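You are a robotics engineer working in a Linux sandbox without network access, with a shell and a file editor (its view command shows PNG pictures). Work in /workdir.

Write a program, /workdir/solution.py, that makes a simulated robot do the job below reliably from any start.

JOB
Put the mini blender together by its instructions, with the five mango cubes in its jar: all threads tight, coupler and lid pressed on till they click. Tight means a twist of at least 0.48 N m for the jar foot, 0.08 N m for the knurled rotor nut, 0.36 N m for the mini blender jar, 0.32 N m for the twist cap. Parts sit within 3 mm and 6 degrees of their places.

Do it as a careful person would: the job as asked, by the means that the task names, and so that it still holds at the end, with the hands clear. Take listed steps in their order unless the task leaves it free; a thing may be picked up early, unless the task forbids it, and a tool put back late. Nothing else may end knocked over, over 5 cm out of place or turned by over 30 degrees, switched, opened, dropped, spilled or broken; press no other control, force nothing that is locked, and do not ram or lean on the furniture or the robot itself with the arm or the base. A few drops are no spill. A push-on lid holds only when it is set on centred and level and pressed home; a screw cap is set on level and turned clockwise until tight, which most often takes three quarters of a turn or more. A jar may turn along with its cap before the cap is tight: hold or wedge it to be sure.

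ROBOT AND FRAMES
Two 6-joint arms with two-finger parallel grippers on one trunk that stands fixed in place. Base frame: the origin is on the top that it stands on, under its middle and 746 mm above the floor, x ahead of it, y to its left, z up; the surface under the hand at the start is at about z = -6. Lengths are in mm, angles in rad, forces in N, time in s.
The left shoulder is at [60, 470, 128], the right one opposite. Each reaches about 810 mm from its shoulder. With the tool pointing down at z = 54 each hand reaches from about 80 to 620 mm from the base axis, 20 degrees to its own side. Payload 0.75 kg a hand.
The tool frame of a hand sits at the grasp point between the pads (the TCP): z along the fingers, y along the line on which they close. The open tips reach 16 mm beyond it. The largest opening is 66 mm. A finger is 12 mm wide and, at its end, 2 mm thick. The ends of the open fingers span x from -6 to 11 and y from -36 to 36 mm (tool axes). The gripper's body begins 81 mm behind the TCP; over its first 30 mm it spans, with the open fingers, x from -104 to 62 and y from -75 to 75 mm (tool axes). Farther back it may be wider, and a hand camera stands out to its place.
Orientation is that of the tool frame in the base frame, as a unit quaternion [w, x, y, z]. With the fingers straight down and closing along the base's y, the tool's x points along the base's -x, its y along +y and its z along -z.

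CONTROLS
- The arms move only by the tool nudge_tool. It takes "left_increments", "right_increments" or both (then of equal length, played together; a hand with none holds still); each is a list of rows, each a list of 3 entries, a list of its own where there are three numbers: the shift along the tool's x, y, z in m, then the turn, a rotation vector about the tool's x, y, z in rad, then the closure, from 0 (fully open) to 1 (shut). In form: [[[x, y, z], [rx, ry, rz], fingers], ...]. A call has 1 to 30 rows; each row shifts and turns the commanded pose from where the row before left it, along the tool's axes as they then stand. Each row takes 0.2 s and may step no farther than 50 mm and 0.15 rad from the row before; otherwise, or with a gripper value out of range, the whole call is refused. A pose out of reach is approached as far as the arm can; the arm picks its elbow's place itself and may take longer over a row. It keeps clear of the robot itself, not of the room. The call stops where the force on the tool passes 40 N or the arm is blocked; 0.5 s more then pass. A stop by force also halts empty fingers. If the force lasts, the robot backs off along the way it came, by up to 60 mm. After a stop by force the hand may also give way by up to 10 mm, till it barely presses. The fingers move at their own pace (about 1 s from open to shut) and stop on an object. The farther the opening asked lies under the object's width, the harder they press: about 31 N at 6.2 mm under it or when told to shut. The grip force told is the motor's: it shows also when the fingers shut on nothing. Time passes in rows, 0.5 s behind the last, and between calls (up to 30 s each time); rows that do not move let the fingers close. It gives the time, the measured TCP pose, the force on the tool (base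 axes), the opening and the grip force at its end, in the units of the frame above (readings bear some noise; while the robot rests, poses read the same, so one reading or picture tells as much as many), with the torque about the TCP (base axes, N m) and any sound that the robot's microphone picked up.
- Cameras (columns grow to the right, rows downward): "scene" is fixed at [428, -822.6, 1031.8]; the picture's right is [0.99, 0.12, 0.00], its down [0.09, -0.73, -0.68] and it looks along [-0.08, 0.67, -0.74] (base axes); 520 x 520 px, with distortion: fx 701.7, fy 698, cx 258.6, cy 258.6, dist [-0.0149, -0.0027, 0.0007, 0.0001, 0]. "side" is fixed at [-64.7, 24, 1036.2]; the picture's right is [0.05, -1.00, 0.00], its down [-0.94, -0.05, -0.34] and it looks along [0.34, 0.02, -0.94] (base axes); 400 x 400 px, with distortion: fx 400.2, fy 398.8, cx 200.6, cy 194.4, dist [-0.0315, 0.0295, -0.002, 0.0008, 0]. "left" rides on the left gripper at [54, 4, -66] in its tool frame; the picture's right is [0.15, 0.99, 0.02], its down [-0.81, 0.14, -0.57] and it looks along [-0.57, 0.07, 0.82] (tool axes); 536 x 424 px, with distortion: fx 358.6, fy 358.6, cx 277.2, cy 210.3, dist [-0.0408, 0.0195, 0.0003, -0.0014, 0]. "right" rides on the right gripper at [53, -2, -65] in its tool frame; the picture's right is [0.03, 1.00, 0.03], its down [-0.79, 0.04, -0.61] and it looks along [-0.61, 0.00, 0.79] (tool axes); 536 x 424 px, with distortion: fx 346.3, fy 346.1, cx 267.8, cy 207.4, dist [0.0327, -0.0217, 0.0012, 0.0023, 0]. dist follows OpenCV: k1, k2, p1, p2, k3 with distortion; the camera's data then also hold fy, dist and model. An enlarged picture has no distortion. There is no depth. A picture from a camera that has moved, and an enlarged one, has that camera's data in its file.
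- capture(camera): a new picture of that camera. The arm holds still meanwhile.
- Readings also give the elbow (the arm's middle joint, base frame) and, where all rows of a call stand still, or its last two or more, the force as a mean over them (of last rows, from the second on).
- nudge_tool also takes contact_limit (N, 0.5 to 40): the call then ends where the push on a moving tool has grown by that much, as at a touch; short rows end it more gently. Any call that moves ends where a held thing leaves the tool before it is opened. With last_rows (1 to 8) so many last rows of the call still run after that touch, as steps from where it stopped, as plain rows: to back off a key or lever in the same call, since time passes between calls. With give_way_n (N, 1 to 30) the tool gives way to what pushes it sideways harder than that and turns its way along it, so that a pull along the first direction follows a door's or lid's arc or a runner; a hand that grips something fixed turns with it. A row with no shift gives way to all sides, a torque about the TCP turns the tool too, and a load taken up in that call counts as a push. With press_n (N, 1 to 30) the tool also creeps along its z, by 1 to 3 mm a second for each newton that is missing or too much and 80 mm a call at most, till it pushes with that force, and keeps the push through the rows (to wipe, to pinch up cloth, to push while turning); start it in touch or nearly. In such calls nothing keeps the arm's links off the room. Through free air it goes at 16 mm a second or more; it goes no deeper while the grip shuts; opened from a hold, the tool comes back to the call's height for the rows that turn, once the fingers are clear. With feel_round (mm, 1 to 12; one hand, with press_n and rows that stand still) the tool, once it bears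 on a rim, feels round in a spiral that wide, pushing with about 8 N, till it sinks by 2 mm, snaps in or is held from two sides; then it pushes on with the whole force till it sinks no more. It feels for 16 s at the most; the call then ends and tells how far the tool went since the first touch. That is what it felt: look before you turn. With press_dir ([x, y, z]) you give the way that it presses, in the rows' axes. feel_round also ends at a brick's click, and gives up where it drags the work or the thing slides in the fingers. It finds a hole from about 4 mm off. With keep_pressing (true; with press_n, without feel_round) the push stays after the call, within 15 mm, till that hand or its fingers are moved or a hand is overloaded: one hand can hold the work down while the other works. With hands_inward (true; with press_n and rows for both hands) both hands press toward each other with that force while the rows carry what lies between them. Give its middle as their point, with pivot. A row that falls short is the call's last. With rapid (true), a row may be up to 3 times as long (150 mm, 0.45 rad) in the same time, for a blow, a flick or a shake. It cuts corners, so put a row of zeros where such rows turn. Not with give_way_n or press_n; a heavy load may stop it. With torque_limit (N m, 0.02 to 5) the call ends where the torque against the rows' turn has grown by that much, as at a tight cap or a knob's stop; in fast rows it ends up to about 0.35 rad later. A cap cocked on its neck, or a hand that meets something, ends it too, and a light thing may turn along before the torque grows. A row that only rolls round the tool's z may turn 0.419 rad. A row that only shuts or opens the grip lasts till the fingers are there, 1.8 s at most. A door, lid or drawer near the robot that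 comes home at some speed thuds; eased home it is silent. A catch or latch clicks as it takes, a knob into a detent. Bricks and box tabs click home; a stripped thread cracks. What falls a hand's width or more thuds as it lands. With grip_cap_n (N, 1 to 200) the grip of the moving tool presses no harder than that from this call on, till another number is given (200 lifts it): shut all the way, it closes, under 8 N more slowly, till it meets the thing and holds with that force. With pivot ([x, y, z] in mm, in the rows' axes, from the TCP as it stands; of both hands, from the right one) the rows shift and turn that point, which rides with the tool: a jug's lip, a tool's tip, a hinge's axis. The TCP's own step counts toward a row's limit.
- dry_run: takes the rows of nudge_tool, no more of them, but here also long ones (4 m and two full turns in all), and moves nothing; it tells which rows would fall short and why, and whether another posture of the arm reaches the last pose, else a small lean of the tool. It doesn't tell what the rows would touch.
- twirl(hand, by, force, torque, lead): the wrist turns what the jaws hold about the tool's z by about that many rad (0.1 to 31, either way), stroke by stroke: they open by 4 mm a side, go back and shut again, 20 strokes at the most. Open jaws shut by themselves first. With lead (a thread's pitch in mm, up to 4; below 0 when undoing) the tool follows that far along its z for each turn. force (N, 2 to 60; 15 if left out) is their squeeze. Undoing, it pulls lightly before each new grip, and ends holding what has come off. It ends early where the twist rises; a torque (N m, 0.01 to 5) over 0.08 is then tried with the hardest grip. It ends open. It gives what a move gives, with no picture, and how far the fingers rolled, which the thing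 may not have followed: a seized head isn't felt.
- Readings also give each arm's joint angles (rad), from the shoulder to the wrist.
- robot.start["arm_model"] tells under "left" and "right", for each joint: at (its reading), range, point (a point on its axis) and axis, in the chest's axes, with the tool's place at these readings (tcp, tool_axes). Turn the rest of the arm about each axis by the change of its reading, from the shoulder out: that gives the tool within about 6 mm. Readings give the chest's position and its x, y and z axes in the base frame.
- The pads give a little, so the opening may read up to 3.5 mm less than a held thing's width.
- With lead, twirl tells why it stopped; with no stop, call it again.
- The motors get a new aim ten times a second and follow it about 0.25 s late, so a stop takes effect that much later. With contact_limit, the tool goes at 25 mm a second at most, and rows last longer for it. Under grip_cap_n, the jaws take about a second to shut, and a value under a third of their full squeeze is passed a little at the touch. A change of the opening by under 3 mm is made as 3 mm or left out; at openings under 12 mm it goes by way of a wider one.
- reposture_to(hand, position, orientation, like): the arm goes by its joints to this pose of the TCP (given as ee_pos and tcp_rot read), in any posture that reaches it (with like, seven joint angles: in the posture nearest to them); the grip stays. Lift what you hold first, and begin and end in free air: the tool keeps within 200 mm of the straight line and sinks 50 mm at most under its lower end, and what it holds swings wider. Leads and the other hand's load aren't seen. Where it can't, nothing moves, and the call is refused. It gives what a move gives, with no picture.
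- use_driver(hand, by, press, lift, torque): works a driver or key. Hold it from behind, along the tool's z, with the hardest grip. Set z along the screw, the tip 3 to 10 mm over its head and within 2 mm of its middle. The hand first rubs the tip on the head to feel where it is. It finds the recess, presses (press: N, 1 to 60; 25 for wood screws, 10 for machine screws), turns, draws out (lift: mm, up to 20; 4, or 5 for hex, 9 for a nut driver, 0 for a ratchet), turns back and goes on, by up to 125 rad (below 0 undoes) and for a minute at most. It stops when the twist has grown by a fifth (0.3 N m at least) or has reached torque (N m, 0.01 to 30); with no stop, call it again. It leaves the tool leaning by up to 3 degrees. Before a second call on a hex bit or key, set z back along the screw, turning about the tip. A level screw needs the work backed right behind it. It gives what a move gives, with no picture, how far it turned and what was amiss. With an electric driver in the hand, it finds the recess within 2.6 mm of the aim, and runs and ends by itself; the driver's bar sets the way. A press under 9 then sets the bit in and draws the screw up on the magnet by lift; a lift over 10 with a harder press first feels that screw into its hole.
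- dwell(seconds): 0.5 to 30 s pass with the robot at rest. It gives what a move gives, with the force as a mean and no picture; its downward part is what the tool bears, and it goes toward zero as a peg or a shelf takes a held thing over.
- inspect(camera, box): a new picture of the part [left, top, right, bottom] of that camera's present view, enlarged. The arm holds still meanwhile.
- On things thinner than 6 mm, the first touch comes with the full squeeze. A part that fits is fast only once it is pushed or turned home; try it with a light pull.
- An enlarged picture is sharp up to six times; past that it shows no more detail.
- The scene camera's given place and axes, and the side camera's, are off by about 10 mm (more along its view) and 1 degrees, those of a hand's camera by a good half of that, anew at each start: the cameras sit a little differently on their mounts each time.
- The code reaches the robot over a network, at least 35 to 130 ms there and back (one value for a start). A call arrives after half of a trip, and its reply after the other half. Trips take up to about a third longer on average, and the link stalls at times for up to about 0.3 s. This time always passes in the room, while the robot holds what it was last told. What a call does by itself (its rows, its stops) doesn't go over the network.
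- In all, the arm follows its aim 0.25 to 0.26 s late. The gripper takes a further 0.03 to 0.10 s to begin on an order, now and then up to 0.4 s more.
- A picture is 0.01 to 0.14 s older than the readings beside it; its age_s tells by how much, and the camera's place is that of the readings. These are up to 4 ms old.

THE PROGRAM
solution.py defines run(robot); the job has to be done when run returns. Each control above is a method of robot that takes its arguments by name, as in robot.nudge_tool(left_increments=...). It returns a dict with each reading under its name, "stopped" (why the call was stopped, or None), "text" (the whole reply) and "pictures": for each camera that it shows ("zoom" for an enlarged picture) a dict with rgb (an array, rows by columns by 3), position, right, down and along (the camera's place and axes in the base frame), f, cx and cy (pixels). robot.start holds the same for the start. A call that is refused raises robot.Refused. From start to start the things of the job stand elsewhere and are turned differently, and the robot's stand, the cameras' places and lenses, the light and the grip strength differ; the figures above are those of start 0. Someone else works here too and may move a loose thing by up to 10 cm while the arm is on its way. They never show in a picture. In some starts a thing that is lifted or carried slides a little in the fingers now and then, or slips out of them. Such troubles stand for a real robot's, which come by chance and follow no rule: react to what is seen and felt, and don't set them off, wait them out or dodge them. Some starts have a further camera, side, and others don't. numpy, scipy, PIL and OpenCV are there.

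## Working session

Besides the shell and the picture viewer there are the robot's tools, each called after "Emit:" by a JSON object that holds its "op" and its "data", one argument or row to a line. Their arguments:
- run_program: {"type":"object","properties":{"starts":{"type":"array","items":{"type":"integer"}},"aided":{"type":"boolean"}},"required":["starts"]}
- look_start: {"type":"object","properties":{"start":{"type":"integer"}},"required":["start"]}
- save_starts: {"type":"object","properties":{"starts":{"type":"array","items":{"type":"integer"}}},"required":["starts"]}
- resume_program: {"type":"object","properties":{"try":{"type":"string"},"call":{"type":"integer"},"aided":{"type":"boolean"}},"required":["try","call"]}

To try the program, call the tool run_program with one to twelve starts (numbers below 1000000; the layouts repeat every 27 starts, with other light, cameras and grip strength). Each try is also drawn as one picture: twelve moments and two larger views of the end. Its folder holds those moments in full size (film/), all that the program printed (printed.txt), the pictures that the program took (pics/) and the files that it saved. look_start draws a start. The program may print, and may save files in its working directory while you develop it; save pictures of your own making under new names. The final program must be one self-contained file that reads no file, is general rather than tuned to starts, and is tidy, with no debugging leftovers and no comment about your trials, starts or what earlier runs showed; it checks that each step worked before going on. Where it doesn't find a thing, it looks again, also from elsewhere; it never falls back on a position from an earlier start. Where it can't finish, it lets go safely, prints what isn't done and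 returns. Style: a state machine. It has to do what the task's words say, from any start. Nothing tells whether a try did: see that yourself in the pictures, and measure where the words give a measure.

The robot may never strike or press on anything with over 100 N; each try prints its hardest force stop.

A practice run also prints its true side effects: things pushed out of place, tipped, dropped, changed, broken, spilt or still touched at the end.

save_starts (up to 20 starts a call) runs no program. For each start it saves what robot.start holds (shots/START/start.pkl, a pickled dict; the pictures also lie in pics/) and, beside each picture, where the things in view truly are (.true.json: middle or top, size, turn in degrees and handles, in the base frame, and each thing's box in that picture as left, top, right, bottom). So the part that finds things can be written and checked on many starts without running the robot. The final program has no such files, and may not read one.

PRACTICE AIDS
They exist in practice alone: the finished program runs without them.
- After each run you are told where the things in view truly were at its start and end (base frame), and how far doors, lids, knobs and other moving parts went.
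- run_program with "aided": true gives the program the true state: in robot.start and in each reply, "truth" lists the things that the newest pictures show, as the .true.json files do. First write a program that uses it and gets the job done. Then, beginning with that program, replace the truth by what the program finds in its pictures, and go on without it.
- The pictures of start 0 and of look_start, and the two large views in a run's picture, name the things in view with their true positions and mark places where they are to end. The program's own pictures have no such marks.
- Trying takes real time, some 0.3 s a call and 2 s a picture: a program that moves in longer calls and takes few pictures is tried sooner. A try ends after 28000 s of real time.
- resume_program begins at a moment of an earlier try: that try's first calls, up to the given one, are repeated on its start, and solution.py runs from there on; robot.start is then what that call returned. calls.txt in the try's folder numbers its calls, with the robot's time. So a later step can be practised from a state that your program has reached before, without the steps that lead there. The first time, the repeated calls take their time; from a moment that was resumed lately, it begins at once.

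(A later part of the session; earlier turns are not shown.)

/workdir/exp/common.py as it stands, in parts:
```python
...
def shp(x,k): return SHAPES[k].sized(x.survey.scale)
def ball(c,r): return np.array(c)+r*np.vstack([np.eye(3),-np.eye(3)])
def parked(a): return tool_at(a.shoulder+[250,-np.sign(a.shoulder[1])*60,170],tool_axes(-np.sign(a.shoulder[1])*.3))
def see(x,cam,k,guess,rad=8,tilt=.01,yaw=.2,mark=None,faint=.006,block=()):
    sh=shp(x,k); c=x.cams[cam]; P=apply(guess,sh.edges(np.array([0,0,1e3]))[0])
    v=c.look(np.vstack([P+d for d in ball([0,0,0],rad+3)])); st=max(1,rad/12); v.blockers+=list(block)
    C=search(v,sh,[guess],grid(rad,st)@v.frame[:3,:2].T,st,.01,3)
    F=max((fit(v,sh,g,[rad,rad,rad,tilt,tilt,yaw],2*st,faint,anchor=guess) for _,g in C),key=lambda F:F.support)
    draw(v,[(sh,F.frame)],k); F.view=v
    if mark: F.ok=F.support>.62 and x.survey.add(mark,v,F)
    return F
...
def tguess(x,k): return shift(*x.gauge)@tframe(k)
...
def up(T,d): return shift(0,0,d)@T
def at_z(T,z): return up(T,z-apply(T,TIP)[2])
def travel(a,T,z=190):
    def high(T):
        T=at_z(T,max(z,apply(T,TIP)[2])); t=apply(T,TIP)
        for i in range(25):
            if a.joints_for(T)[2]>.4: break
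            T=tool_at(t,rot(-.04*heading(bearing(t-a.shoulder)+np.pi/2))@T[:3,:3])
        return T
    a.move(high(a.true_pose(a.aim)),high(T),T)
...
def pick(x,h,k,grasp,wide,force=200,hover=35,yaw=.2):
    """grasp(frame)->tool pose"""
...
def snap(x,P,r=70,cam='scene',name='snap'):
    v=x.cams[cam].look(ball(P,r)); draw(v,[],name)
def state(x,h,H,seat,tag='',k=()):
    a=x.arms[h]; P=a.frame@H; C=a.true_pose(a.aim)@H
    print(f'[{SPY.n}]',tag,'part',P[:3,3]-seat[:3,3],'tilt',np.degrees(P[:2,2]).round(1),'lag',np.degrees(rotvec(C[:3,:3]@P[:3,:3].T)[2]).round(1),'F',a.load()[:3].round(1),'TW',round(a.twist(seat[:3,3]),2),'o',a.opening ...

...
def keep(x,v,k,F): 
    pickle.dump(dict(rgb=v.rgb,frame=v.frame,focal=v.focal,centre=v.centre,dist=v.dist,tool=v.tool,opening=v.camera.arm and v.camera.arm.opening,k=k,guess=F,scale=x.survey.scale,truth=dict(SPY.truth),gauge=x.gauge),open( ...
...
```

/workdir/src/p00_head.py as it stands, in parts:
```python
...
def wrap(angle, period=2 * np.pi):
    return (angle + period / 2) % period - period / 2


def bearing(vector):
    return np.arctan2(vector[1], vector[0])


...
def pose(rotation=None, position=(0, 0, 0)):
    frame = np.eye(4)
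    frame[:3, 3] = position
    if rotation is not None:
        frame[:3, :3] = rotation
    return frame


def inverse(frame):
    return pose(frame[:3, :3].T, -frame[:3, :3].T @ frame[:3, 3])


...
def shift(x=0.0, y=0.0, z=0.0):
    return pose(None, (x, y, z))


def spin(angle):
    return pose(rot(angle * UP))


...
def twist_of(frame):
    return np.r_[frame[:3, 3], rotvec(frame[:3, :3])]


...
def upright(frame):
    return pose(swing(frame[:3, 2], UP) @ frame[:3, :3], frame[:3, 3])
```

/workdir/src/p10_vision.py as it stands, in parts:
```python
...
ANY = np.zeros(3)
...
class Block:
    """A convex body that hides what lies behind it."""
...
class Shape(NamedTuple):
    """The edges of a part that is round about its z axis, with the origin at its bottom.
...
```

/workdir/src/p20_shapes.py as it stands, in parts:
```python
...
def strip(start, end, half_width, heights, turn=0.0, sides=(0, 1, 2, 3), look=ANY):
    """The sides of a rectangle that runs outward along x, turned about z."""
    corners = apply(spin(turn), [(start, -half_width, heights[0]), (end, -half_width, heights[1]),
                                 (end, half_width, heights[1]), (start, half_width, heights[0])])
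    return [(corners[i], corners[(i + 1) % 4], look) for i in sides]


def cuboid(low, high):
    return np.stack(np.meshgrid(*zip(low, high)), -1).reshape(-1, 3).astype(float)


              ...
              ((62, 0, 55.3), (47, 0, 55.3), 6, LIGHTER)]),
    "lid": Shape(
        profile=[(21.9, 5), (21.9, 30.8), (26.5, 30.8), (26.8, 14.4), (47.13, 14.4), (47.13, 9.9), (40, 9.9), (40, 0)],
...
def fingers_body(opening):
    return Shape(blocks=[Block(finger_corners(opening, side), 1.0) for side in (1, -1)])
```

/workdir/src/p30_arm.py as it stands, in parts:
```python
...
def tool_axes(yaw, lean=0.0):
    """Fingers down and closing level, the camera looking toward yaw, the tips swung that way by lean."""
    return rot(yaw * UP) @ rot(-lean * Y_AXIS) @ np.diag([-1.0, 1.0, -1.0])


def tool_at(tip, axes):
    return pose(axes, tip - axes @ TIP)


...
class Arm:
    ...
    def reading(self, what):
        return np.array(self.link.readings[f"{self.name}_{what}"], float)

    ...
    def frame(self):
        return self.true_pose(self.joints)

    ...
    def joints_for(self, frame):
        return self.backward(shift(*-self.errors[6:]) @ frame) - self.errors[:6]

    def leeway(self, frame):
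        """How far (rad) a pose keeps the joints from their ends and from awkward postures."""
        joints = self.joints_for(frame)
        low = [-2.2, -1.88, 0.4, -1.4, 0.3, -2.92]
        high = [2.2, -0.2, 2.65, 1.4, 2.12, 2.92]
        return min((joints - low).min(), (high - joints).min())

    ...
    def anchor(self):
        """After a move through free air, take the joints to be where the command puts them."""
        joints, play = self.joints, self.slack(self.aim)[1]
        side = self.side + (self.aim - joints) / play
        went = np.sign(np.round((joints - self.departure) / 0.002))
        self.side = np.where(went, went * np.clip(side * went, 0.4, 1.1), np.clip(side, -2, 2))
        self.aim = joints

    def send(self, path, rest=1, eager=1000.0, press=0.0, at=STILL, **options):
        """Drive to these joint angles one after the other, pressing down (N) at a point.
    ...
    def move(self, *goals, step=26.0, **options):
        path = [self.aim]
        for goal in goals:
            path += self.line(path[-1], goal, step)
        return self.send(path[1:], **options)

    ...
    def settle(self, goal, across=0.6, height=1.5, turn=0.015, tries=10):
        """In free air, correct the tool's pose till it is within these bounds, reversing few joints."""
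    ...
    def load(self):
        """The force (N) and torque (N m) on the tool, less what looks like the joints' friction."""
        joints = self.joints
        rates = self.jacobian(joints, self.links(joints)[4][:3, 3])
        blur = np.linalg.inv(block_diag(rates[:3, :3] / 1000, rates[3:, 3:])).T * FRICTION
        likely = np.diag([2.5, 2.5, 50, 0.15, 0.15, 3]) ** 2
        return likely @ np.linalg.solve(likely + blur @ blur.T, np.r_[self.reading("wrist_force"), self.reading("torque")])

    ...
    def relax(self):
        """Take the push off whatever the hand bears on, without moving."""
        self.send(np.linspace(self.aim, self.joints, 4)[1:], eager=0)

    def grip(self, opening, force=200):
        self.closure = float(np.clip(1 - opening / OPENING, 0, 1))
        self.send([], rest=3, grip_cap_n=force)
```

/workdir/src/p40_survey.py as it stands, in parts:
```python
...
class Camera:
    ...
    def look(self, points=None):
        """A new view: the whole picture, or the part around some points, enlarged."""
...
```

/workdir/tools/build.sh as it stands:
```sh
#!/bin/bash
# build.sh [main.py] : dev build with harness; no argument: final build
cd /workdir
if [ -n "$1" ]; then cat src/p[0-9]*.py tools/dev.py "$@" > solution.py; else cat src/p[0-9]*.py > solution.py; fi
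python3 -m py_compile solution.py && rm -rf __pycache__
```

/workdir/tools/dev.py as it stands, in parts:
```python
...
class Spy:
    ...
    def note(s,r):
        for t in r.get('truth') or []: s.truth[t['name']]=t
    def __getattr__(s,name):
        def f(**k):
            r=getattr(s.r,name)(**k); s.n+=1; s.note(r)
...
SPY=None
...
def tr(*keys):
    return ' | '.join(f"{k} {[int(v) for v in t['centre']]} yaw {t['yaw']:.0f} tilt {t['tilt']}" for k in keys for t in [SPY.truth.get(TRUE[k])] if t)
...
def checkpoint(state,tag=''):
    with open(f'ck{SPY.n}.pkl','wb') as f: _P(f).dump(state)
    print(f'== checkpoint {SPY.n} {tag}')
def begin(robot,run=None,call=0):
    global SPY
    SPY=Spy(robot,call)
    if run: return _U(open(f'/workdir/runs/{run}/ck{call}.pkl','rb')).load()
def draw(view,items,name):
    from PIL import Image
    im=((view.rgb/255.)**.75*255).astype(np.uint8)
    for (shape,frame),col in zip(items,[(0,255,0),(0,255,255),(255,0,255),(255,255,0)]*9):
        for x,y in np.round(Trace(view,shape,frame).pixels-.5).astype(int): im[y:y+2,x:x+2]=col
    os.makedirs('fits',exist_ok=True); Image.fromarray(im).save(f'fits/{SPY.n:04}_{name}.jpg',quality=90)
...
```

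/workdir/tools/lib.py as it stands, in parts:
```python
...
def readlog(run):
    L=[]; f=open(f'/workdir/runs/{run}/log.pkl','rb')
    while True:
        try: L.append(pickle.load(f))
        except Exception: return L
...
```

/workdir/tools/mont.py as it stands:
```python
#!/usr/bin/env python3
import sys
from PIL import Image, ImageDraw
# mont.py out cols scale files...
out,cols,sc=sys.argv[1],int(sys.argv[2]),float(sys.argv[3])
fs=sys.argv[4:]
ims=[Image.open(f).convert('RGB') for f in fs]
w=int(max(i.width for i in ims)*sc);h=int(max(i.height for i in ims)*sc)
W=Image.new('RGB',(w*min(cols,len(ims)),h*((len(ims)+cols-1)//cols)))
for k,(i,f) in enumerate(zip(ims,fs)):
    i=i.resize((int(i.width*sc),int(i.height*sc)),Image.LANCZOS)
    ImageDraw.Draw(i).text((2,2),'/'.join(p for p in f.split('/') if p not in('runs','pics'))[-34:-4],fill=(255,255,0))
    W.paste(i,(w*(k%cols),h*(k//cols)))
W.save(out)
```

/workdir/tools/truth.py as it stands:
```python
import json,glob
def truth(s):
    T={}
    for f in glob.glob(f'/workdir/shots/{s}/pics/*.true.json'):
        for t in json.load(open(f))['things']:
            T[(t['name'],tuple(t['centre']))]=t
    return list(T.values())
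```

```bash
cd /workdir && cat exp/e19.py exp/e20.py exp/e21.py; cat tools/lib.py
```

```text
def run(robot):
    x=begin(robot,'026_start34',467); s=x.survey.scale; h='right'; a=x.arms[h]; b=x.arms['left']
    C=tguess(x,'foot')[:3,3]; az=bearing(C-a.shoulder); b.move(viewpose(x,'left',C+[0,0,90],0,.5,330))
    F=see(x,'left','filled foot',tguess(x,'foot'),8,yaw=1e-4); print(F.support,F.frame[:3,3]-C); C=F.frame[:3,3]
    G,o=spread_grip(41.2*s,130*s,24,.55); H=inverse(G)
    J=tguess(x,'jar'); T=shift(*J[:3,3])@spin(bearing(J[:3,3]-a.shoulder)+.3)@G; print(o,G[:3,3],a.leeway(T)); H=inverse(T)@J
    a.closure=1-(o-16)/66; travel(a,up(T,45)); a.settle(up(T,45)); a.move(T,step=5); a.settle(T); a.grip(66); a.send([],rest=3); print('inside',a.opening,a.miss(T),tr('jar'))
    a.move(up(T,20),step=4); print(tr('jar')); a.move(at_z(a.frame,262)); v=x.cams[h].look(); keep(x,v,'held',a.frame@H)
    for yaw in np.arange(1.5,0,-.05):
        T=shift(*C)@shift(0,0,28*s)@spin(az+yaw)@G; seat=T@H
        if a.leeway(up(T,45))>0: break
    print('yaw',yaw); a.move(up(T,45)); a.settle(up(T,45),1.5,2); a.move(up(T,22),step=5); x.cams['side'].look()
    for i in range(2):
        F=see(x,'left','jar',a.frame@H,6,.05,.05,block=[(fingers_body(a.opening),a.frame)]); print(F.support,twist_of(inverse(a.frame@H)@F.frame)*[1,1,1,57,57,57],tr('jar')); H=inverse(a.frame)@F.frame; T=seat@inverse(H)
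        a.settle(up(T,17))
    x.H=H; x.T=T; x.seat=seat; checkpoint(x,'jar over')
    for d in (12,9,6,3,0,-3,-6):
        a.move(up(T,d),step=2); state(x,h,H,seat,d,['jar'])
    snap(x,C,100,'side'); checkpoint(x,'jar on')
    for t in range(15,321,15):
        G=about(C,-np.radians(t),-8)@T
        if a.leeway(G)<0: break
        a.move(G); state(x,h,H,seat,t,['jar','base'])
        if a.twist(C)>.5: break
    checkpoint(x,'jar turned')
def run(robot):
    x=begin(robot,'030_start34',492); s=x.survey.scale; h='right'; a=x.arms[h]; H,T,seat=x.H,x.T,x.seat; C=seat[:3,3]; x.cams['side'].look()
    a.move(up(T,1),step=2); state(x,h,H,seat,'down',['jar'])
    T=a.frame
    for f in (6,12): a.send([a.joints_for(T)],eager=0,press=f,at=C); state(x,h,H,seat,f,['jar','base'])
    C=(T@H)[:3,3]; total=0; az=bearing(C-a.shoulder)
    for k in range(5):
        for t in range(30,321,30):
            G=about(C,-np.radians(t))@T
            if a.leeway(G)<0: break
            a.move(G,press=12,at=C); total+=30; state(x,h,H,seat,total,['jar','base'])
            if a.twist(C)>.5: break
        done=a.twist(C)>.5
        a.relax(); a.grip(a.opening-14); a.anchor(); a.move(up(a.frame,8),step=4); print(tr('jar','base'))
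        if done: break
        F=see(x,'left','jar',shift(*(C-tframe('jar')[:3,3])[:2])@tframe('jar'),8,.01,.1,block=[(fingers_body(a.opening),a.frame)]); C=F.frame[:3,3]; x.cams['side'].look()
        G,o=spread_grip(41.2*s,130*s,28,.25)
        for yaw in np.arange(1.5,0,-.05):
            T=shift(*C)@spin(az+yaw)@G
            if a.leeway(up(T,6))>0: break
        a.closure=1-(o-16)/66; a.move(up(shift(*C)@spin(az)@G,6),up(T,6)); a.move(T); a.settle(T); a.grip(66); a.send([],rest=2); T=a.frame; H=inverse(T)@F.frame; print('regrip',yaw,o,a.opening,C-seat[:3,3])
        a.send([a.joints],eager=0,press=12,at=C)
    a.move(up(a.frame,10)@shift(0,0,-40)); checkpoint(x,'jar turned')
def run(robot):
    begin(robot); x=X(); rng=np.random.default_rng(0); D=[]
    a=x.arms['right']; a.move(parked(a)); a=x.arms['left']; a.closure=1; P=np.array([130,30,25.]); az=bearing(P-a.shoulder)
    for yaw,lean in((0,0),(0,.5),(1.4,.5)):
        T=tool_at(P,tool_axes(az+yaw,lean)); a.move(up(T,150) if not D else T,T); a.move(up(T,-45),step=4,contact_limit=8); q=a.joints; a.relax()
        J=a.jacobian(q,apply(a.frame,TIP))[:3]/1000
        for i in range(22):
            fz=rng.uniform(10,20); f=np.r_[rng.uniform(-.25,.25,2)*fz,-fz]; a.side=np.zeros(6)+0*a.side if False else a.side
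            if a.send([q+J.T@f/STIFFNESS],eager=0,rest=3): break
            D.append(dict(c=a.backward(a.command),q=a.joints,f=f,w=np.r_[a.reading('wrist_force'),a.reading('torque')],T=a.frame,J=a.jacobian(a.joints,apply(a.frame,TIP)),lean=(yaw,lean)))
        a.relax(); a.move(T)
    a.move(up(T,100)); pickle.dump(D,open('k.pkl','wb'))
import sys,glob,pickle,json,os
import numpy as np
np.set_printoptions(precision=2,suppress=True,linewidth=200)
for f in sorted(glob.glob('/workdir/src/p[0-9]*.py')): exec(compile(open(f).read(),f,'exec'))
sys.path.insert(0,'/workdir/tools')
from truth import truth
from PIL import Image
SC=[1.036,0.99,0.975,1.,0.986,1.026,0.964,1.008,0.997,0.997,0.966,0.966,1.031,0.975,1.031,1.031,1.011,0.986,0.966,0.984,1.017,0.994,1.017,1.01,1.023,1.017,0.982]
def load(f):
    p=json.load(open(f+'.json')); p['rgb']=np.array(Image.open(f+'.png').convert('RGB')); return p
def true_frame(t):
    c=np.array(t['centre'],float); c[2]-=t['size'][2]/2; y=np.radians(t['yaw'])
    c[2]=(c[2]+t['foot_top_z'][0])/2
    if t['name']=='mini blender jar': c-=heading(y)*(t['size'][0]-t['size'][1])/2
    return pose(rot(y*UP),c)
def overlay(view,items,k=1,crop=None,text='',gamma=.75):
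    im=cv2.resize(((view.rgb/255.)**gamma*255).astype(np.uint8),None,fx=k,fy=k,interpolation=cv2.INTER_CUBIC); P=[]
    for (shape,frame),col in zip(items,[(0,255,0),(0,255,255),(255,0,255),(255,255,0)]*9):
        t=Trace(view,shape,frame); p=(t.pixels+.5)*k-.5; P.append(p)
        for x,y in np.round(p).astype(int): im[y:y+1+(k>1),x:x+1+(k>1)]=col
    if crop and len(np.vstack(P)):
        P=np.vstack(P); c=(P.min(0)+P.max(0))/2; r=np.ptp(P,axis=0).max()*.6+4
        M=np.array([[crop/2/r,0,crop/2-c[0]*crop/2/r],[0,crop/2/r,crop/2-c[1]*crop/2/r]])
        im=cv2.warpAffine(im,M,(crop,crop),flags=cv2.INTER_AREA)
    cv2.putText(im,text,(2,12),0,.42,(255,255,0))
    return im
def sheet(ims,cols,out='/tmp/m.png'):
    h=max(i.shape[0] for i in ims); w=max(i.shape[1] for i in ims); cols=min(cols,len(ims))
    W=np.zeros((h*((len(ims)+cols-1)//cols),w*cols,3),np.uint8)
    for k,i in enumerate(ims): W[h*(k//cols):h*(k//cols)+i.shape[0],w*(k%cols):w*(k%cols)+i.shape[1]]=i
    Image.fromarray(W).save(out)
def read_pose(r,h):
    w,x,y,z=r[h+'_tcp_rot']; return pose(Rotation.from_quat([x,y,z,w]).as_matrix(),r[h+'_ee_pos'])
def refine_geometry(make,g,obs,free,sig=2.,rounds=4,reach=1.5,faint=.01,verbose=True):
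    """obs: dicts view,frame,spread,anchor,scale,(args). joint fit of the geometry."""
    g=np.array(g,float); g[free]+=np.random.rand(len(free))*.01; g0=g.copy()
    for it in range(rounds):
        H=np.eye(len(free))/sig**2; b=-H@(g-g0)[free]
        for o in obs:
            mk=lambda g:make(g,*o.get('args',())).sized(o['scale'])
            sh=mk(g); v=o['view']; F=fit(v,sh,o['frame'],o['spread'],reach,faint,anchor=o['anchor']); o['frame']=F.frame; o['support']=F.support
            t=Trace(v,sh,F.frame); den=v.density(t.points.mean(0)); span=max(2.5,den*reach*(1-it/rounds))
            off,w=t.nearest_edges(span,faint); w=w/(1+(off/span*2)**2)**2
            eye=apply(inverse(F.frame),v.eye)
            def allpts(g):
                return mk(g)._replace(profile=(),blocks=()).edges(eye)[0]
            A=allpts(g); idx=np.linalg.norm(t.local[:,None]-A,axis=2).argmin(1); G=[]
            for j in free:
                for e in (1e-4,-1e-4):
                    gg=g.copy(); gg[j]+=e; B=allpts(gg)
                    if len(B)==len(A): break
                G.append(((v.pixels(apply(F.frame,B[idx]))-t.pixels)*t.normals).sum(1)/e)
            G=np.array(G).T; J=t.rates(); Pr=np.diag(1/np.square(o['spread'])); st=twist_of(inverse(o['anchor'])@F.frame)
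            Hp=np.linalg.inv((J.T*w)@J+Pr); C=(G.T*w)@J
            H+=(G.T*w)@G-C@Hp@C.T; b+=(G.T*w)@off-C@Hp@((J.T*w)@off-Pr@st)
        g[free]+=np.linalg.solve(H,b)
        if verbose and it in(0,rounds-1): print(g,'support',np.mean([o['support'] for o in obs]).round(3))
    print('sd',np.sqrt(np.diag(np.linalg.inv(H))))
    return g
def hand_views(run):
    """views of a dev0 run with finger-calibrated mounts"""
    L=pickle.load(open(f'/workdir/runs/{run}/log.pkl','rb')); st=L[0][2]; fix={}; mount={}
    for h in HANDS:
        v=View(st['pictures'][h]); v.frame=inverse(read_pose(st,h))@v.frame; sh=fingers_outline(st[h+'_opening'])
        C=search(v,sh,[shift(*(v.frame[:3,2]*d)) for d in np.arange(-21,22,3)],grid(16,1)@v.frame[:3,:2].T,1,.03,6)
        F=max((fit(v,sh,c,[4,4,6,.007,.007,.007],anchor=np.eye(4)) for _,c in C),key=lambda F:F.support)
        mount[h]=inverse(F.frame)@v.frame; fix[h]=inverse(v.frame)@mount[h]
    last={}; out=[]
    for i,(n,a,r) in enumerate(L):
        last.update(r)
        if n in('capture','inspect'):
            h=a['camera']; v=View(list(r['pictures'].values())[0]); o=dict(view=v,h=h,i=i,kind=n)
            if h in HANDS:
                v.frame=v.frame@fix[h]; T=v.frame@inverse(mount[h]); v.blockers=[(fingers_body(last[h+'_opening']),T)]
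                o.update(T=T,mount=mount[h],q=np.array(last[h+'_joint angles'])[[0,1,3,4,5,6]],F=last[h+'_wrist_force'],cmd=r['cmd'][h])
            out.append(o)
    return st,out
def readlog(run):
    L=[]; f=open(f'/workdir/runs/{run}/log.pkl','rb')
    while True:
        try: L.append(pickle.load(f))
        except Exception: return L
def kept(f):
    o=pickle.load(open(f,'rb')); F=o['frame']
    v=View(dict(rgb=o['rgb'],right=F[:3,0],down=F[:3,1],along=F[:3,2],position=F[:3,3],f=o['focal'][0],fy=o['focal'][1],cx=o['centre'][0],cy=o['centre'][1],dist=o['dist']))
    v.tool=o['tool']
    if v.tool is not None: v.blockers=[(fingers_body(o['opening']),v.tool)]
    o['view']=v; return o
def enhance(v):
    import copy; w=copy.copy(v); lab=cv2.cvtColor(v.rgb,cv2.COLOR_RGB2LAB); lab[...,0]=cv2.createCLAHE(3,(4,4)).apply(lab[...,0]); w.rgb=cv2.cvtColor(lab,cv2.COLOR_LAB2RGB); return w
import types
class X: pass
Arm.lead=np.zeros(6)
def loadck(run,n):
    class U(pickle.Unpickler):
        def persistent_load(s,p): return None if p=='robot' else globals()[p]
    return U(open(f'/workdir/runs/{run}/ck{n}.pkl','rb')).load()
def replay(x,h,run):
    """yields n, commanded joints, joints, torques"""
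    a=x.arms[h]; C=a.command
    for n,name,k,r in readlog(run):
        x.link.readings.update(r)
        if h+'_increments' not in k: continue
        for row in k[h+'_increments']: C=C@motion(np.r_[np.array(row[0])*1000,row[1]])
        q=a.joints; tool=a.forward(q+a.errors[:6]); told=np.r_[a.reading('wrist_force')*1e-3,a.reading('torque')]
        yield n,a.backward(C),q,a.jacobian(q+a.errors[:6],apply(tool,-a.lengths[2]*UP)).T@told
```

View /workdir/start0/pics/000_scene.png

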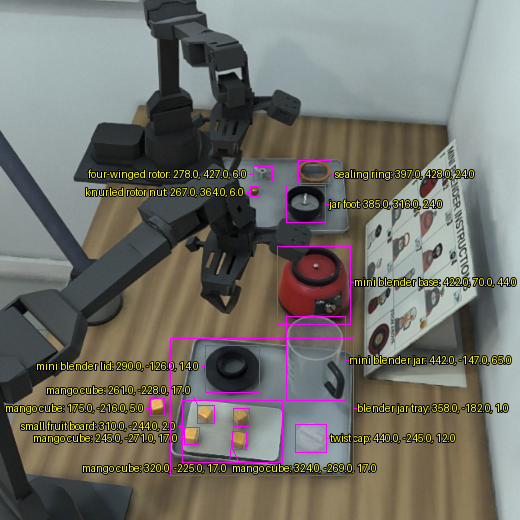

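```bash
cd /workdir && ls runs/033_start34 runs/033_start34/film; python3 -c "
import json
for t in json.load(open('shots/34/pics/000_scene.true.json')): print(t)
" 2>&1 | cut -c1-330 | head -40; ls shots/34 shots/34/pics
```

```text
runs/033_start34:
calls.txt
ck526.pkl
film
film.png
fits
log.pkl
pics
printed.txt
solution.py

runs/033_start34/film:
00_849s.png
01_849s.png
02_849s.png
03_896s.png
04_896s.png
05_896s.png
06_896s.png
07_896s.png
08_896s.png
09_911s.png
10_911s.png
11_911s.png
time_s
things
shots/34:
pics
start.pkl

shots/34/pics:
000_left.json
000_left.png
000_left.true.json
000_right.json
000_right.png
000_right.true.json
000_scene.json
000_scene.png
000_scene.true.json
000_side.json
000_side.png
000_side.true.json
```

```bash
cd /workdir && python3 -c "
import json
for t in json.load(open('shots/34/pics/000_side.true.json'))['things']: print(t)
" 2>&1 | cut -c1-400 | head -40
```

```text
{'name': 'mini blender base', 'centre': [294.0, -11.0, 39.0], 'size': [136.0, 136.0, 97.0], 'yaw': 177.0, 'tilt': 0, 'foot_top_z': [-10.0, 87.0], 'box': [222, 186, 286, 253]}
{'name': 'four-winged rotor', 'centre': [276.0, 337.0, 2.0], 'size': [51.0, 52.0, 16.0], 'yaw': 75.0, 'tilt': 0, 'foot_top_z': [-6.0, 10.0], 'box': [237, 156, 256, 165]}
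{'name': 'sealing ring', 'centre': [427.0, 283.0, 20.0], 'size': [73.0, 73.0, 4.0], 'yaw': 52.0, 'tilt': 0, 'foot_top_z': [18.0, 22.0], 'box': [291, 159, 318, 173]}
{'name': 'mango cube', 'centre': [159.0, -295.0, 12.0], 'size': [21.0, 20.0, 21.0], 'yaw': 159.0, 'tilt': 0, 'foot_top_z': [2.0, 23.0], 'box': [162, 315, 178, 333]}
{'name': 'mango cube', 'centre': [176.0, -244.0, 12.0], 'size': [21.0, 20.0, 21.0], 'yaw': -73.0, 'tilt': 0, 'foot_top_z': [2.0, 23.0], 'box': [178, 294, 192, 310]}
{'name': 'mango cube', 'centre': [216.0, -302.0, 12.0], 'size': [21.0, 20.0, 21.0], 'yaw': 142.0, 'tilt': 0, 'foot_top_z': [2.0, 23.0], 'box': [198, 320, 214, 339]}
{'name': 'mango cube', 'centre': [225.0, -244.0, 12.0], 'size': [21.0, 20.0, 21.0], 'yaw': -2.0, 'tilt': 0, 'foot_top_z': [2.0, 23.0], 'box': [208, 296, 221, 312]}
{'name': 'mango cube', 'centre': [54.0, -276.0, 1.0], 'size': [21.0, 20.0, 21.0], 'yaw': -156.0, 'tilt': 0, 'foot_top_z': [-10.0, 11.0], 'box': [102, 307, 117, 324]}
{'name': 'drive coupler', 'centre': [250.0, 180.0, 2.0], 'size': [25.0, 25.0, 15.0], 'yaw': -131.0, 'tilt': 0, 'foot_top_z': [-6.0, 9.0], 'box': [231, 182, 241, 192]}
{'name': 'jar foot', 'centre': [408.0, 184.0, 19.0], 'size': [83.0, 83.0, 50.0], 'yaw': -74.0, 'tilt': 0, 'foot_top_z': [-6.0, 45.0], 'handles': [[419.0, 147.0, 28.0]], 'box': [283, 170, 318, 199]}
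{'name': 'knurled rotor nut', 'centre': [263.0, 254.0, 2.0], 'size': [19.0, 19.0, 16.0], 'yaw': -76.0, 'tilt': 0, 'foot_top_z': [-6.0, 10.0], 'box': [238, 170, 245, 178]}
{'name': 'mini blender jar', 'centre': [354.0, -190.0, 60.0], 'size': [127.0, 89.0, 131.0], 'yaw': 122.0, 'tilt': 0, 'foot_top_z': [-6.0, 125.0], 'handles': [[323.0, -142.0, 80.0]], 'box': [269, 224, 333, 316]}
{'name': 'mini blender lid', 'centre': [209.0, -168.0, 10.0], 'size': [95.0, 95.0, 31.0], 'yaw': 120.0, 'tilt': 0, 'foot_top_z': [-6.0, 25.0], 'handles': [[209.0, -168.0, 19.0]], 'box': [182, 258, 235, 296]}
{'name': 'twist cap', 'centre': [342.0, -320.0, 8.0], 'size': [50.0, 50.0, 27.0], 'yaw': 164.0, 'tilt': 0, 'foot_top_z': [-6.0, 22.0], 'handles': [[342.0, -320.0, 16.0]], 'box': [272, 334, 304, 362]}
{'name': 'mini blender leaflet', 'centre': [547.0, -38.0, 114.0], 'size': [393.0, 180.0, 248.0], 'yaw': -99.0, 'tilt': 0, 'foot_top_z': [-10.0, 239.0], 'box': [331, 116, 406, 324]}
{'name': 'blender jar tray', 'centre': [263.0, -228.0, -3.0], 'size': [236.0, 280.0, 14.0], 'yaw': -95.0, 'tilt': 0, 'foot_top_z': [-10.0, 5.0], 'box': [139, 251, 324, 375]}
```

View /workdir/runs/033_start34/film.png

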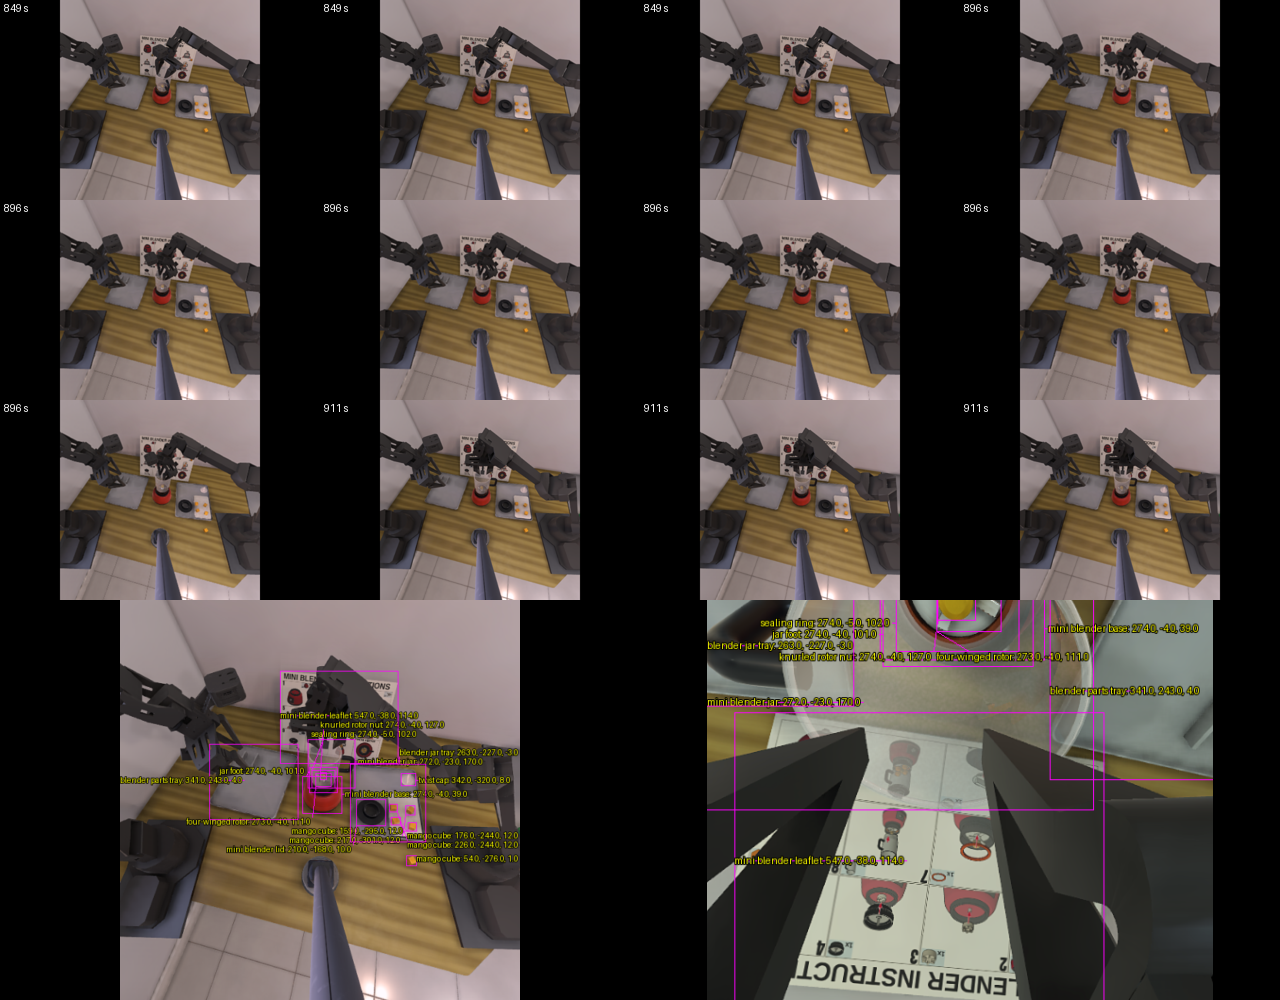

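```bash
cd /workdir && python3 - <<'E'
import re
s=open('src/p20_shapes.py').read()
s=s.replace('''    "lid": Shape(''','''    "cube": Shape(
        lines=[line for z in (0, 20.6) for line in strip(-10.2, 10.2, 10.2, (z, z))]
        + [((x, y, 0), (x, y, 20.6), ANY) for x in (-10.2, 10.2) for y in (-10.2, 10.2)],
        blocks=[Block(cuboid((-10, -10, 0.2), (10, 10, 20.4)))]),
    "lid": Shape(''')
open('src/p20_shapes.py','w').write(s)
s=open('tools/dev.py').read()
s=s.replace("        for t in r.get('truth') or []: s.truth[t['name']]=t\n","        for t in r.get('truth') or []: s.truth[t['name']]=t\n        if r.get('truth'): s.cubes=[t for t in r['truth'] if t['name']=='mango cube']\n")
open('tools/dev.py','w').write(s)
E
cat > exp/e22.py <<'E'
def run(robot):
    x=begin(robot,'033_start34',526); s=x.survey.scale; h='right'; a=x.arms[h]; b=x.arms['left']
    a.move(at_z(a.frame,290)); a.move(at_z(parked(a),290)); x.cams['side'].look(); cubes=list(SPY.cubes); print(len(cubes))
    F=see(x,'left','jar',tguess(x,'jar'),8,.01,.1); J=F.frame; C=J[:3,3]; print(F.support,C-tguess(x,'jar')[:3,3]); az=bearing(C-a.shoulder)
    for n,c in enumerate(cubes):
        SPY.truth['mango cube']=c; G=tguess(x,'cube')
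        def grasp(P):
            z=bearing(P[:3,3]-a.shoulder); return tool_at(P[:3,3]+[0,0,7],tool_axes(z+wrap(bearing(P[:3,0])-z,np.pi/2),0))
        a.closure=0; travel(a,up(grasp(G),40),290); F=see(x,h,'cube',G,10); T=grasp(F.frame); print('cube',round(F.support,2),F.frame[:3,3]-G[:3,3],round(a.leeway(T),2))
        a.closure=1-34/66; a.settle(up(T,25),1,2); a.move(T,step=5); a.grip(0,[4,4,3,5,2][n]); a.send([],rest=3); o=a.opening; a.move(up(T,40),step=8); print(' open',o,a.opening,a.reading('grip_force'))
        T=tool_at(C+[0,0,130*s-[45,45,30,15,0][n]],tool_axes(az,0.15))
        travel(a,at_z(T,270),270); a.settle(at_z(T,260),2,3); a.move(T,step=8); print(' over',a.opening,a.load()[:3]); a.grip(27); a.move(at_z(T,270),step=8)
        v=x.cams['left'].look(ball(C+[0,0,50],80)); draw(v,[],'in')
    x.cams['side'].look(); print([c['centre'] for c in SPY.cubes]); checkpoint(x,'cubes')
E
tools/build.sh exp/common.py exp/e22.py
```

```text
(no output)
```

Emit:
{"op": "resume_program", "data": {
  "try": "033_start34",
  "call": 526,
  "aided": true
}}

```text
start 34: the program ran to its end; ended at 1085 s after 85 calls; force stops 0; side effects: none; picture: runs/034_start34/film.png
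truly, at the start (base frame, mm): mini blender base middle [294.0, -11.0, 39.0], turned 177.0 degrees; four-winged rotor middle [276.0, 337.0, 2.0], turned 75.0 degrees; sealing ring middle [427.0, 283.0, 20.0], turned 52.0 degrees; mango cube middle [159.0, -295.0, 12.0], turned 159.0 degrees; mango cube middle [176.0, -244.0, 12.0], turned -73.0 degrees; mango cube middle [216.0, -302.0, 12.0], turned 142.0 degrees; mango cube middle [225.0, -244.0, 12.0], turned -2.0 degrees; mango cube middle [54.0, -276.0, 1.0], turned -156.0 degrees; drive coupler middle [250.0, 180.0, 2.0], turned -131.0 degrees; jar foot middle [408.0, 184.0, 19.0], turned -74.0 degrees; knurled rotor nut middle [263.0, 254.0, 2.0], turned -76.0 degrees; mini blender jar middle [354.0, -190.0, 60.0], turned 122.0 degrees; mini blender lid middle [209.0, -168.0, 10.0], turned 120.0 degrees; twist cap middle [342.0, -320.0, 8.0], turned 164.0 degrees; mini blender leaflet middle [547.0, -38.0, 114.0], turned -99.0 degrees; blender jar tray middle [263.0, -228.0, -3.0], turned -95.0 degrees
truly, at the end (base frame, mm): mini blender base middle [274.0, -4.0, 39.0], turned 116.0 degrees; four-winged rotor middle [273.0, -4.0, 111.0], turned 65.0 degrees; sealing ring middle [273.0, -5.0, 102.0], turned -31.0 degrees; mango cube middle [163.0, -294.0, 12.0], turned 160.0 degrees; mango cube middle [288.0, 13.0, 132.0], turned -119.0 degrees; mango cube middle [217.0, -298.0, 12.0], turned 142.0 degrees; mango cube middle [262.0, 14.0, 113.0], turned 60.0 degrees; mango cube middle [283.0, -22.0, 116.0], turned -149.0 degrees; jar foot middle [274.0, -4.0, 101.0], turned 111.0 degrees; knurled rotor nut middle [274.0, -4.0, 127.0], turned -95.0 degrees; mini blender jar middle [272.0, -23.0,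 170.0], turned -95.0 degrees; mini blender lid middle [210.0, -167.0, 10.0], turned 120.0 degrees; twist cap middle [343.0, -319.0, 8.0], turned 164.0 degrees; mini blender leaflet middle [547.0, -38.0, 114.0], turned -99.0 degrees; blender jar tray middle [263.0, -226.0, -3.0], turned -95.0 degrees; blender parts tray middle [341.0, 243.0, 4.0], turned -103.0 degrees
5
0.5700151706376739 [-3.81 -0.62 -1.6 ]
cube 0.67 [  2.82   1.08 -11.  ] 0.3
 open 28.0 0.0 1.6
 over 0.0 [ 0.61  0.76 -0.3 ]
cube 0.58 [-1.38  2.75  2.11] 0.47
 open 18.8 18.8 2.4
 over 18.8 [0.36 0.84 0.36]
cube 0.63 [  1.89   3.06 -11.28] 0.4
 open 33.5 19.5 0.1
 over 0.0 [ 0.64  0.63 -0.41]
cube 0.63 [1.12 3.24 1.56] 0.55
 open 18.7 18.7 5.5
 over 18.7 [ 0.89  0.42 -0.4 ]
cube 0.68 [-1.79  1.08 -5.68] 0.25
 open 19.2 19.2 3.8
 over 19.2 [ 0.36  0.48 -1.81]
   [608] nudge_tool:  {'heard': 'thud'}
[[163.0, -294.0, 12.0], [288.0, 13.0, 132.0], [217.0, -298.0, 12.0], [262.0, 14.0, 113.0], [283.0, -22.0, 116.0]]
== checkpoint 611 cubes
```

```bash
cd /workdir && ls runs/034_start34/fits && tools/mont.py /tmp/m.png 3 0.75 $(ls runs/034_start34/fits/*cube*) $(ls runs/034_start34/fits/*_in* | tail -1)
```

```text
0530_jar.jpg
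0532_cube.jpg
0545_in.jpg
0547_cube.jpg
0561_in.jpg
0563_cube.jpg
0575_in.jpg
0577_cube.jpg
0589_in.jpg
0592_cube.jpg
0610_in.jpg
```

View /tmp/m.png

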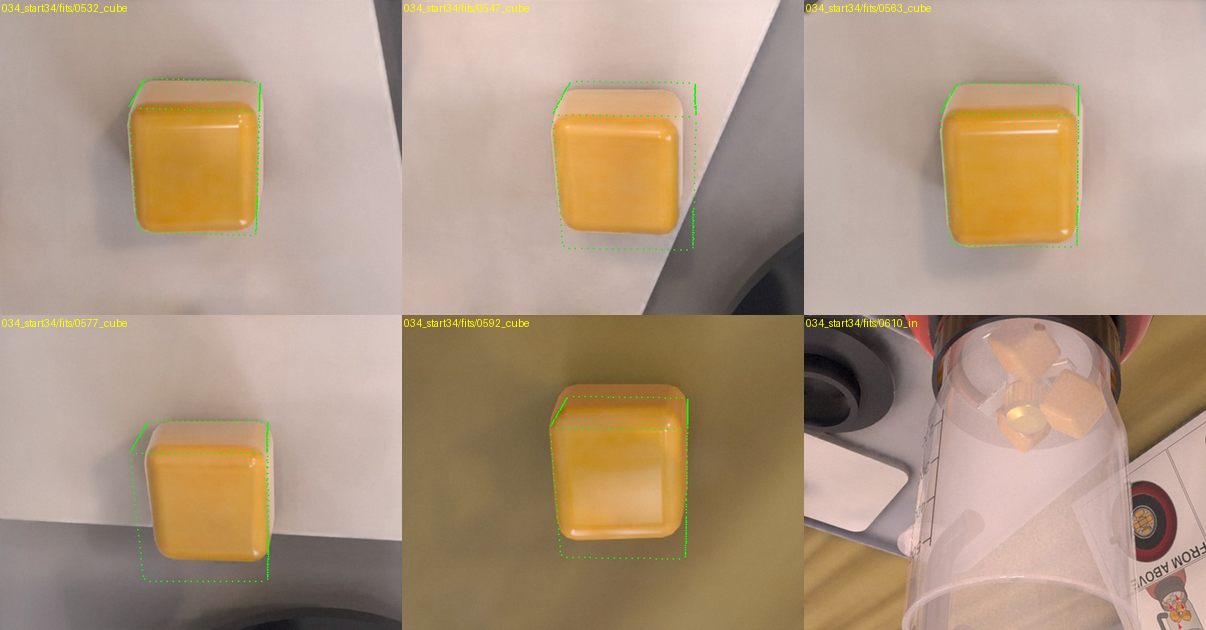

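```bash
cd /workdir
cat > exp/e23.py <<'E'
def run(robot):
    x=begin(robot,'034_start34',611); s=x.survey.scale; h='right'; a=x.arms[h]; b=x.arms['left']; x.cams['side'].look()
    F=see(x,'left','jar',tguess(x,'jar'),8,.01,.1); J=F.frame; C=J[:3,3]; print(F.support,C-tguess(x,'jar')[:3,3]); az=bearing(C-a.shoulder); keep(x,F.view,'jar',J)
    lean=.45; a.move(at_z(a.frame,290)); a.move(at_z(parked(a),290))
    H=pick(x,h,'lid',lambda P:shift(*P[:3,3])@spin(bearing(P[:3,3]-a.shoulder))@tool_at(np.array([3,0,19]),tool_axes(0,lean)),66,hover=45,yaw=1e-4)
    T=tool_at(C,tool_axes(az,lean)); seat=pose(upright(T@H)[:3,:3],C+[0,0,(130-9.9)*s]); T=seat@inverse(H)
    travel(a,up(T,35),285); a.settle(up(T,25))
    for i in range(2):
        F=see(x,'left','lid',a.frame@H,6,.05,1e-4,block=[(fingers_body(a.opening),a.frame)]); print(F.support,twist_of(inverse(a.frame@H)@F.frame)*[1,1,1,57,57,57],tr('lid')); H=inverse(a.frame)@F.frame; T=seat@inverse(H); keep(x,F.view,'lid',F.frame)
        a.settle(up(T,15))
    v=x.cams[h].look(); keep(x,v,'lidheld',a.frame@H); draw(v,[(shp(x,'jar'),J),(shp(x,'lid'),a.frame@H)],'own')
    x.H=H; x.T=T; x.seat=seat; checkpoint(x,'lid over')
    for d in (10,7,4,2,0):
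        a.move(up(T,d),step=2); state(x,h,H,seat,d,['lid'])
    T=a.frame
    for f in (5,10,15,20,25,30):
        r=a.send([a.joints_for(T)],eager=0,press=f,at=C); state(x,h,H,seat,f,['lid','base'])
        if r: break
    a.relax(); a.grip(66); a.anchor(); a.move(up(a.frame,40),step=6); snap(x,C+[0,0,100],80,'left'); checkpoint(x,'lid on')
E
tools/build.sh exp/common.py exp/e23.py
```

```text
(no output)
```

Emit:
{"op": "resume_program", "data": {
  "try": "034_start34",
  "call": 611,
  "aided": true
}}

```text
start 34: the program ran to its end; ended at 1154 s after 54 calls; force stops 0; side effects: none; picture: runs/035_start34/film.png
truly, at the start (base frame, mm): mini blender base middle [294.0, -11.0, 39.0], turned 177.0 degrees; four-winged rotor middle [276.0, 337.0, 2.0], turned 75.0 degrees; sealing ring middle [427.0, 283.0, 20.0], turned 52.0 degrees; mango cube middle [159.0, -295.0, 12.0], turned 159.0 degrees; mango cube middle [176.0, -244.0, 12.0], turned -73.0 degrees; mango cube middle [216.0, -302.0, 12.0], turned 142.0 degrees; mango cube middle [225.0, -244.0, 12.0], turned -2.0 degrees; mango cube middle [54.0, -276.0, 1.0], turned -156.0 degrees; drive coupler middle [250.0, 180.0, 2.0], turned -131.0 degrees; jar foot middle [408.0, 184.0, 19.0], turned -74.0 degrees; knurled rotor nut middle [263.0, 254.0, 2.0], turned -76.0 degrees; mini blender jar middle [354.0, -190.0, 60.0], turned 122.0 degrees; mini blender lid middle [209.0, -168.0, 10.0], turned 120.0 degrees; twist cap middle [342.0, -320.0, 8.0], turned 164.0 degrees; mini blender leaflet middle [547.0, -38.0, 114.0], turned -99.0 degrees; blender jar tray middle [263.0, -228.0, -3.0], turned -95.0 degrees
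truly, at the end (base frame, mm): mini blender base middle [274.0, -4.0, 39.0], turned 116.0 degrees; four-winged rotor middle [273.0, -4.0, 111.0], turned 66.0 degrees; sealing ring middle [273.0, -5.0, 102.0], turned -31.0 degrees; mango cube middle [163.0, -294.0, 12.0], turned 160.0 degrees; mango cube middle [288.0, 13.0, 132.0], turned -119.0 degrees; mango cube middle [218.0, -298.0, 12.0], turned 142.0 degrees; mango cube middle [263.0, 13.0, 115.0], turned -55.0 degrees; mango cube middle [290.0, -18.0, 131.0], turned 156.0 degrees; jar foot middle [274.0, -4.0, 101.0], turned 111.0 degrees; knurled rotor nut middle [274.0, -4.0, 127.0], turned -95.0 degrees; mini blender jar middle [272.0, -23.0, 170.0], turned -95.0 degrees; mini blender lid middle [222.0, -183.0, 10.0], turned 119.0 degrees; twist cap middle [343.0, -319.0, 8.0], turned 164.0 degrees; mini blender leaflet middle [547.0, -38.0, 114.0], turned -99.0 degrees; blender jar tray middle [263.0, -227.0, -3.0], turned -95.0 degrees; blender parts tray middle [341.0, 243.0, 4.0], turned -103.0 degrees
0.5622853913512618 [-3.68 -0.8  -1.72]
pick lid sup 0.94 [-0.03 -1.36 -0.34] leeway 0.05
  miss [-0.3   0.15 -0.77]
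  gripped 53.4 33.1 [-0.19 -0.35 -1.39]
  held lid sup 0.47 moved [ 1.47 -1.05  4.26] [ 0.06 -0.3  -0.19] open 50.2
   [629] nudge_tool: stopped in row 1 (right hand): the held thing left the tool; the commanded pose is now the measured one 
0.21489504172599577 [ 3.28  0.01 -2.22 -1.08 -0.33 -0.  ] lid [222, -183, 10] yaw 119 tilt 0
0.24025011524937842 [ 3.46  1.73 -3.9   0.04  0.04 -0.  ] lid [222, -183, 10] yaw 119 tilt 0
== checkpoint 650 lid over
[651] 10 part [ 0.15  0.25 11.1 ] tilt [0.1 0. ] lag 0.0 F [0.6 0.8 1.6] TW 0.02 o 0.0 lid [222, -183, 10] yaw 119 tilt 0
[652] 7 part [-0.25  0.5   7.26] tilt [0.3 0.3] lag 0.1 F [1.1 0.7 1.2] TW 0.03 o 0.0 lid [222, -183, 10] yaw 119 tilt 0
[653] 4 part [-0.49  0.51  3.96] tilt [-0.   0.1] lag -0.0 F [0.7 0.9 1.2] TW 0.02 o 0.0 lid [222, -183, 10] yaw 119 tilt 0
[654] 2 part [-0.21  1.03  3.36] tilt [-0.1  0. ] lag -0.1 F [0.9 0.8 0.9] TW 0.01 o 0.0 lid [222, -183, 10] yaw 119 tilt 0
[655] 0 part [-0.29  0.64  1.37] tilt [-0.1  0. ] lag -0.0 F [0.5 1.  0.9] TW 0.0 o 0.0 lid [222, -183, 10] yaw 119 tilt 0
[656] 5 part [-1.34 -0.29 -0.48] tilt [0.  0.3] lag -0.3 F [0.7 0.3 1.2] TW 0.02 o 0.0 lid [222, -183, 10] yaw 119 tilt 0 | base [274, -4, 39] yaw 116 tilt 0
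[657] 10 part [-2.5  -3.42 -5.26] tilt [0.3 1.4] lag -0.3 F [0.2 0.2 2.3] TW 0.01 o 0.0 lid [222, -183, 10] yaw 119 tilt 0 | base [274, -4, 39] yaw 116 tilt 0
[658] 15 part [ -2.62  -5.64 -12.31] tilt [0.7 2.4] lag -0.3 F [ 0.6 -0.4  2. ] TW 0.02 o 0.0 lid [222, -183, 10] yaw 119 tilt 0 | base [274, -4, 39] yaw 116 tilt 0
[659] 20 part [ -3.16  -6.34 -20.55] tilt [1.2 3.6] lag -0.5 F [-0.1  0.   1. ] TW 0.0 o 0.0 lid [222, -183, 10] yaw 119 tilt 0 | base [274, -4, 39] yaw 116 tilt 0
[660] 25 part [ -4.02  -7.61 -29.26] tilt [1.8 4.8] lag -0.5 F [ 0.5 -0.2  2.5] TW 0.04 o 0.0 lid [222, -183, 10] yaw 119 tilt 0 | base [274, -4, 39] yaw 116 tilt 0
[661] 30 part [ -5.5  -10.7  -38.49] tilt [2.5 6.2] lag -0.5 F [ 0.3 -0.1  2. ] TW 0.01 o 0.0 lid [222, -183, 10] yaw 119 tilt 0 | base [274, -4, 39] yaw 116 tilt 0
== checkpoint 665 lid on
```

```bash
cd /workdir && ls runs/035_start34/fits && tools/mont.py /tmp/m.png 3 0.75 $(ls runs/035_start34/fits/* | head -3); python3 - <<'E'
exec(open('/workdir/tools/lib.py').read())
for n,name,k,r in readlog('035_start34'):
    if 622<n<631 and 'right_opening' in r: print(n,name,r['time_s'],r['right_ee_pos'],r['right_opening'],r['right_grip_force'],len(k['right_increments']))
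E
```

```text
0613_jar.jpg
0617_lid.jpg
0628_held_lid.jpg
0637_lid.jpg
0644_lid.jpg
0650_own.jpg
0665_snap.jpg
623 nudge_tool 1104.2 [216.2, -173.7, 23.7] 66.0 0.1 2
624 nudge_tool 1105.2 [216.1, -173.8, 23.5] 66.0 0.1 2
625 nudge_tool 1106.6 [215.9, -173.2, 24.1] 53.4 32.7 3
626 nudge_tool 1107.8 [216.0, -173.3, 24.1] 53.4 33.1 3
627 nudge_tool 1110.0 [215.5, -177.4, 68.7] 50.2 0.1 8
629 nudge_tool 1111.5 [216.3, -177.0, 73.1] 0.0 24.8 20
630 nudge_tool 1114.1 [232.2, -98.5, 259.0] 0.0 25.5 10
```

View /tmp/m.png

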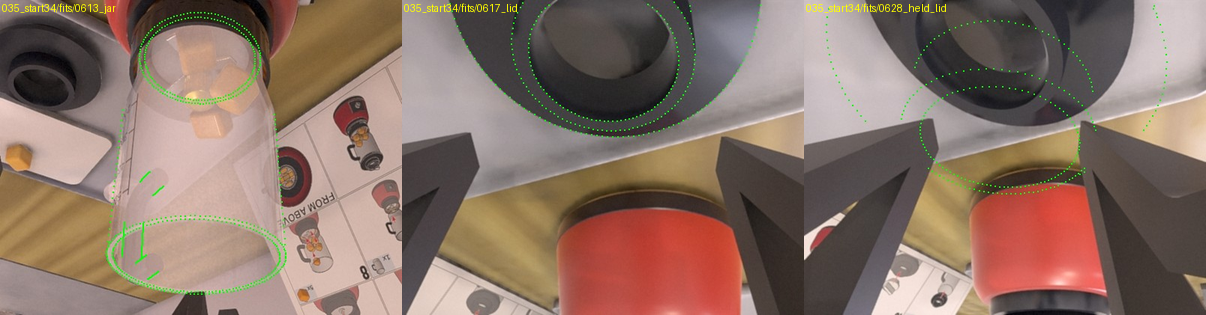

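```bash
cd /workdir && sed -i "s/'034_start34',611/'035_start34',665/" exp/e23.py && tools/build.sh exp/common.py exp/e23.py
```

```text
(no output)
```

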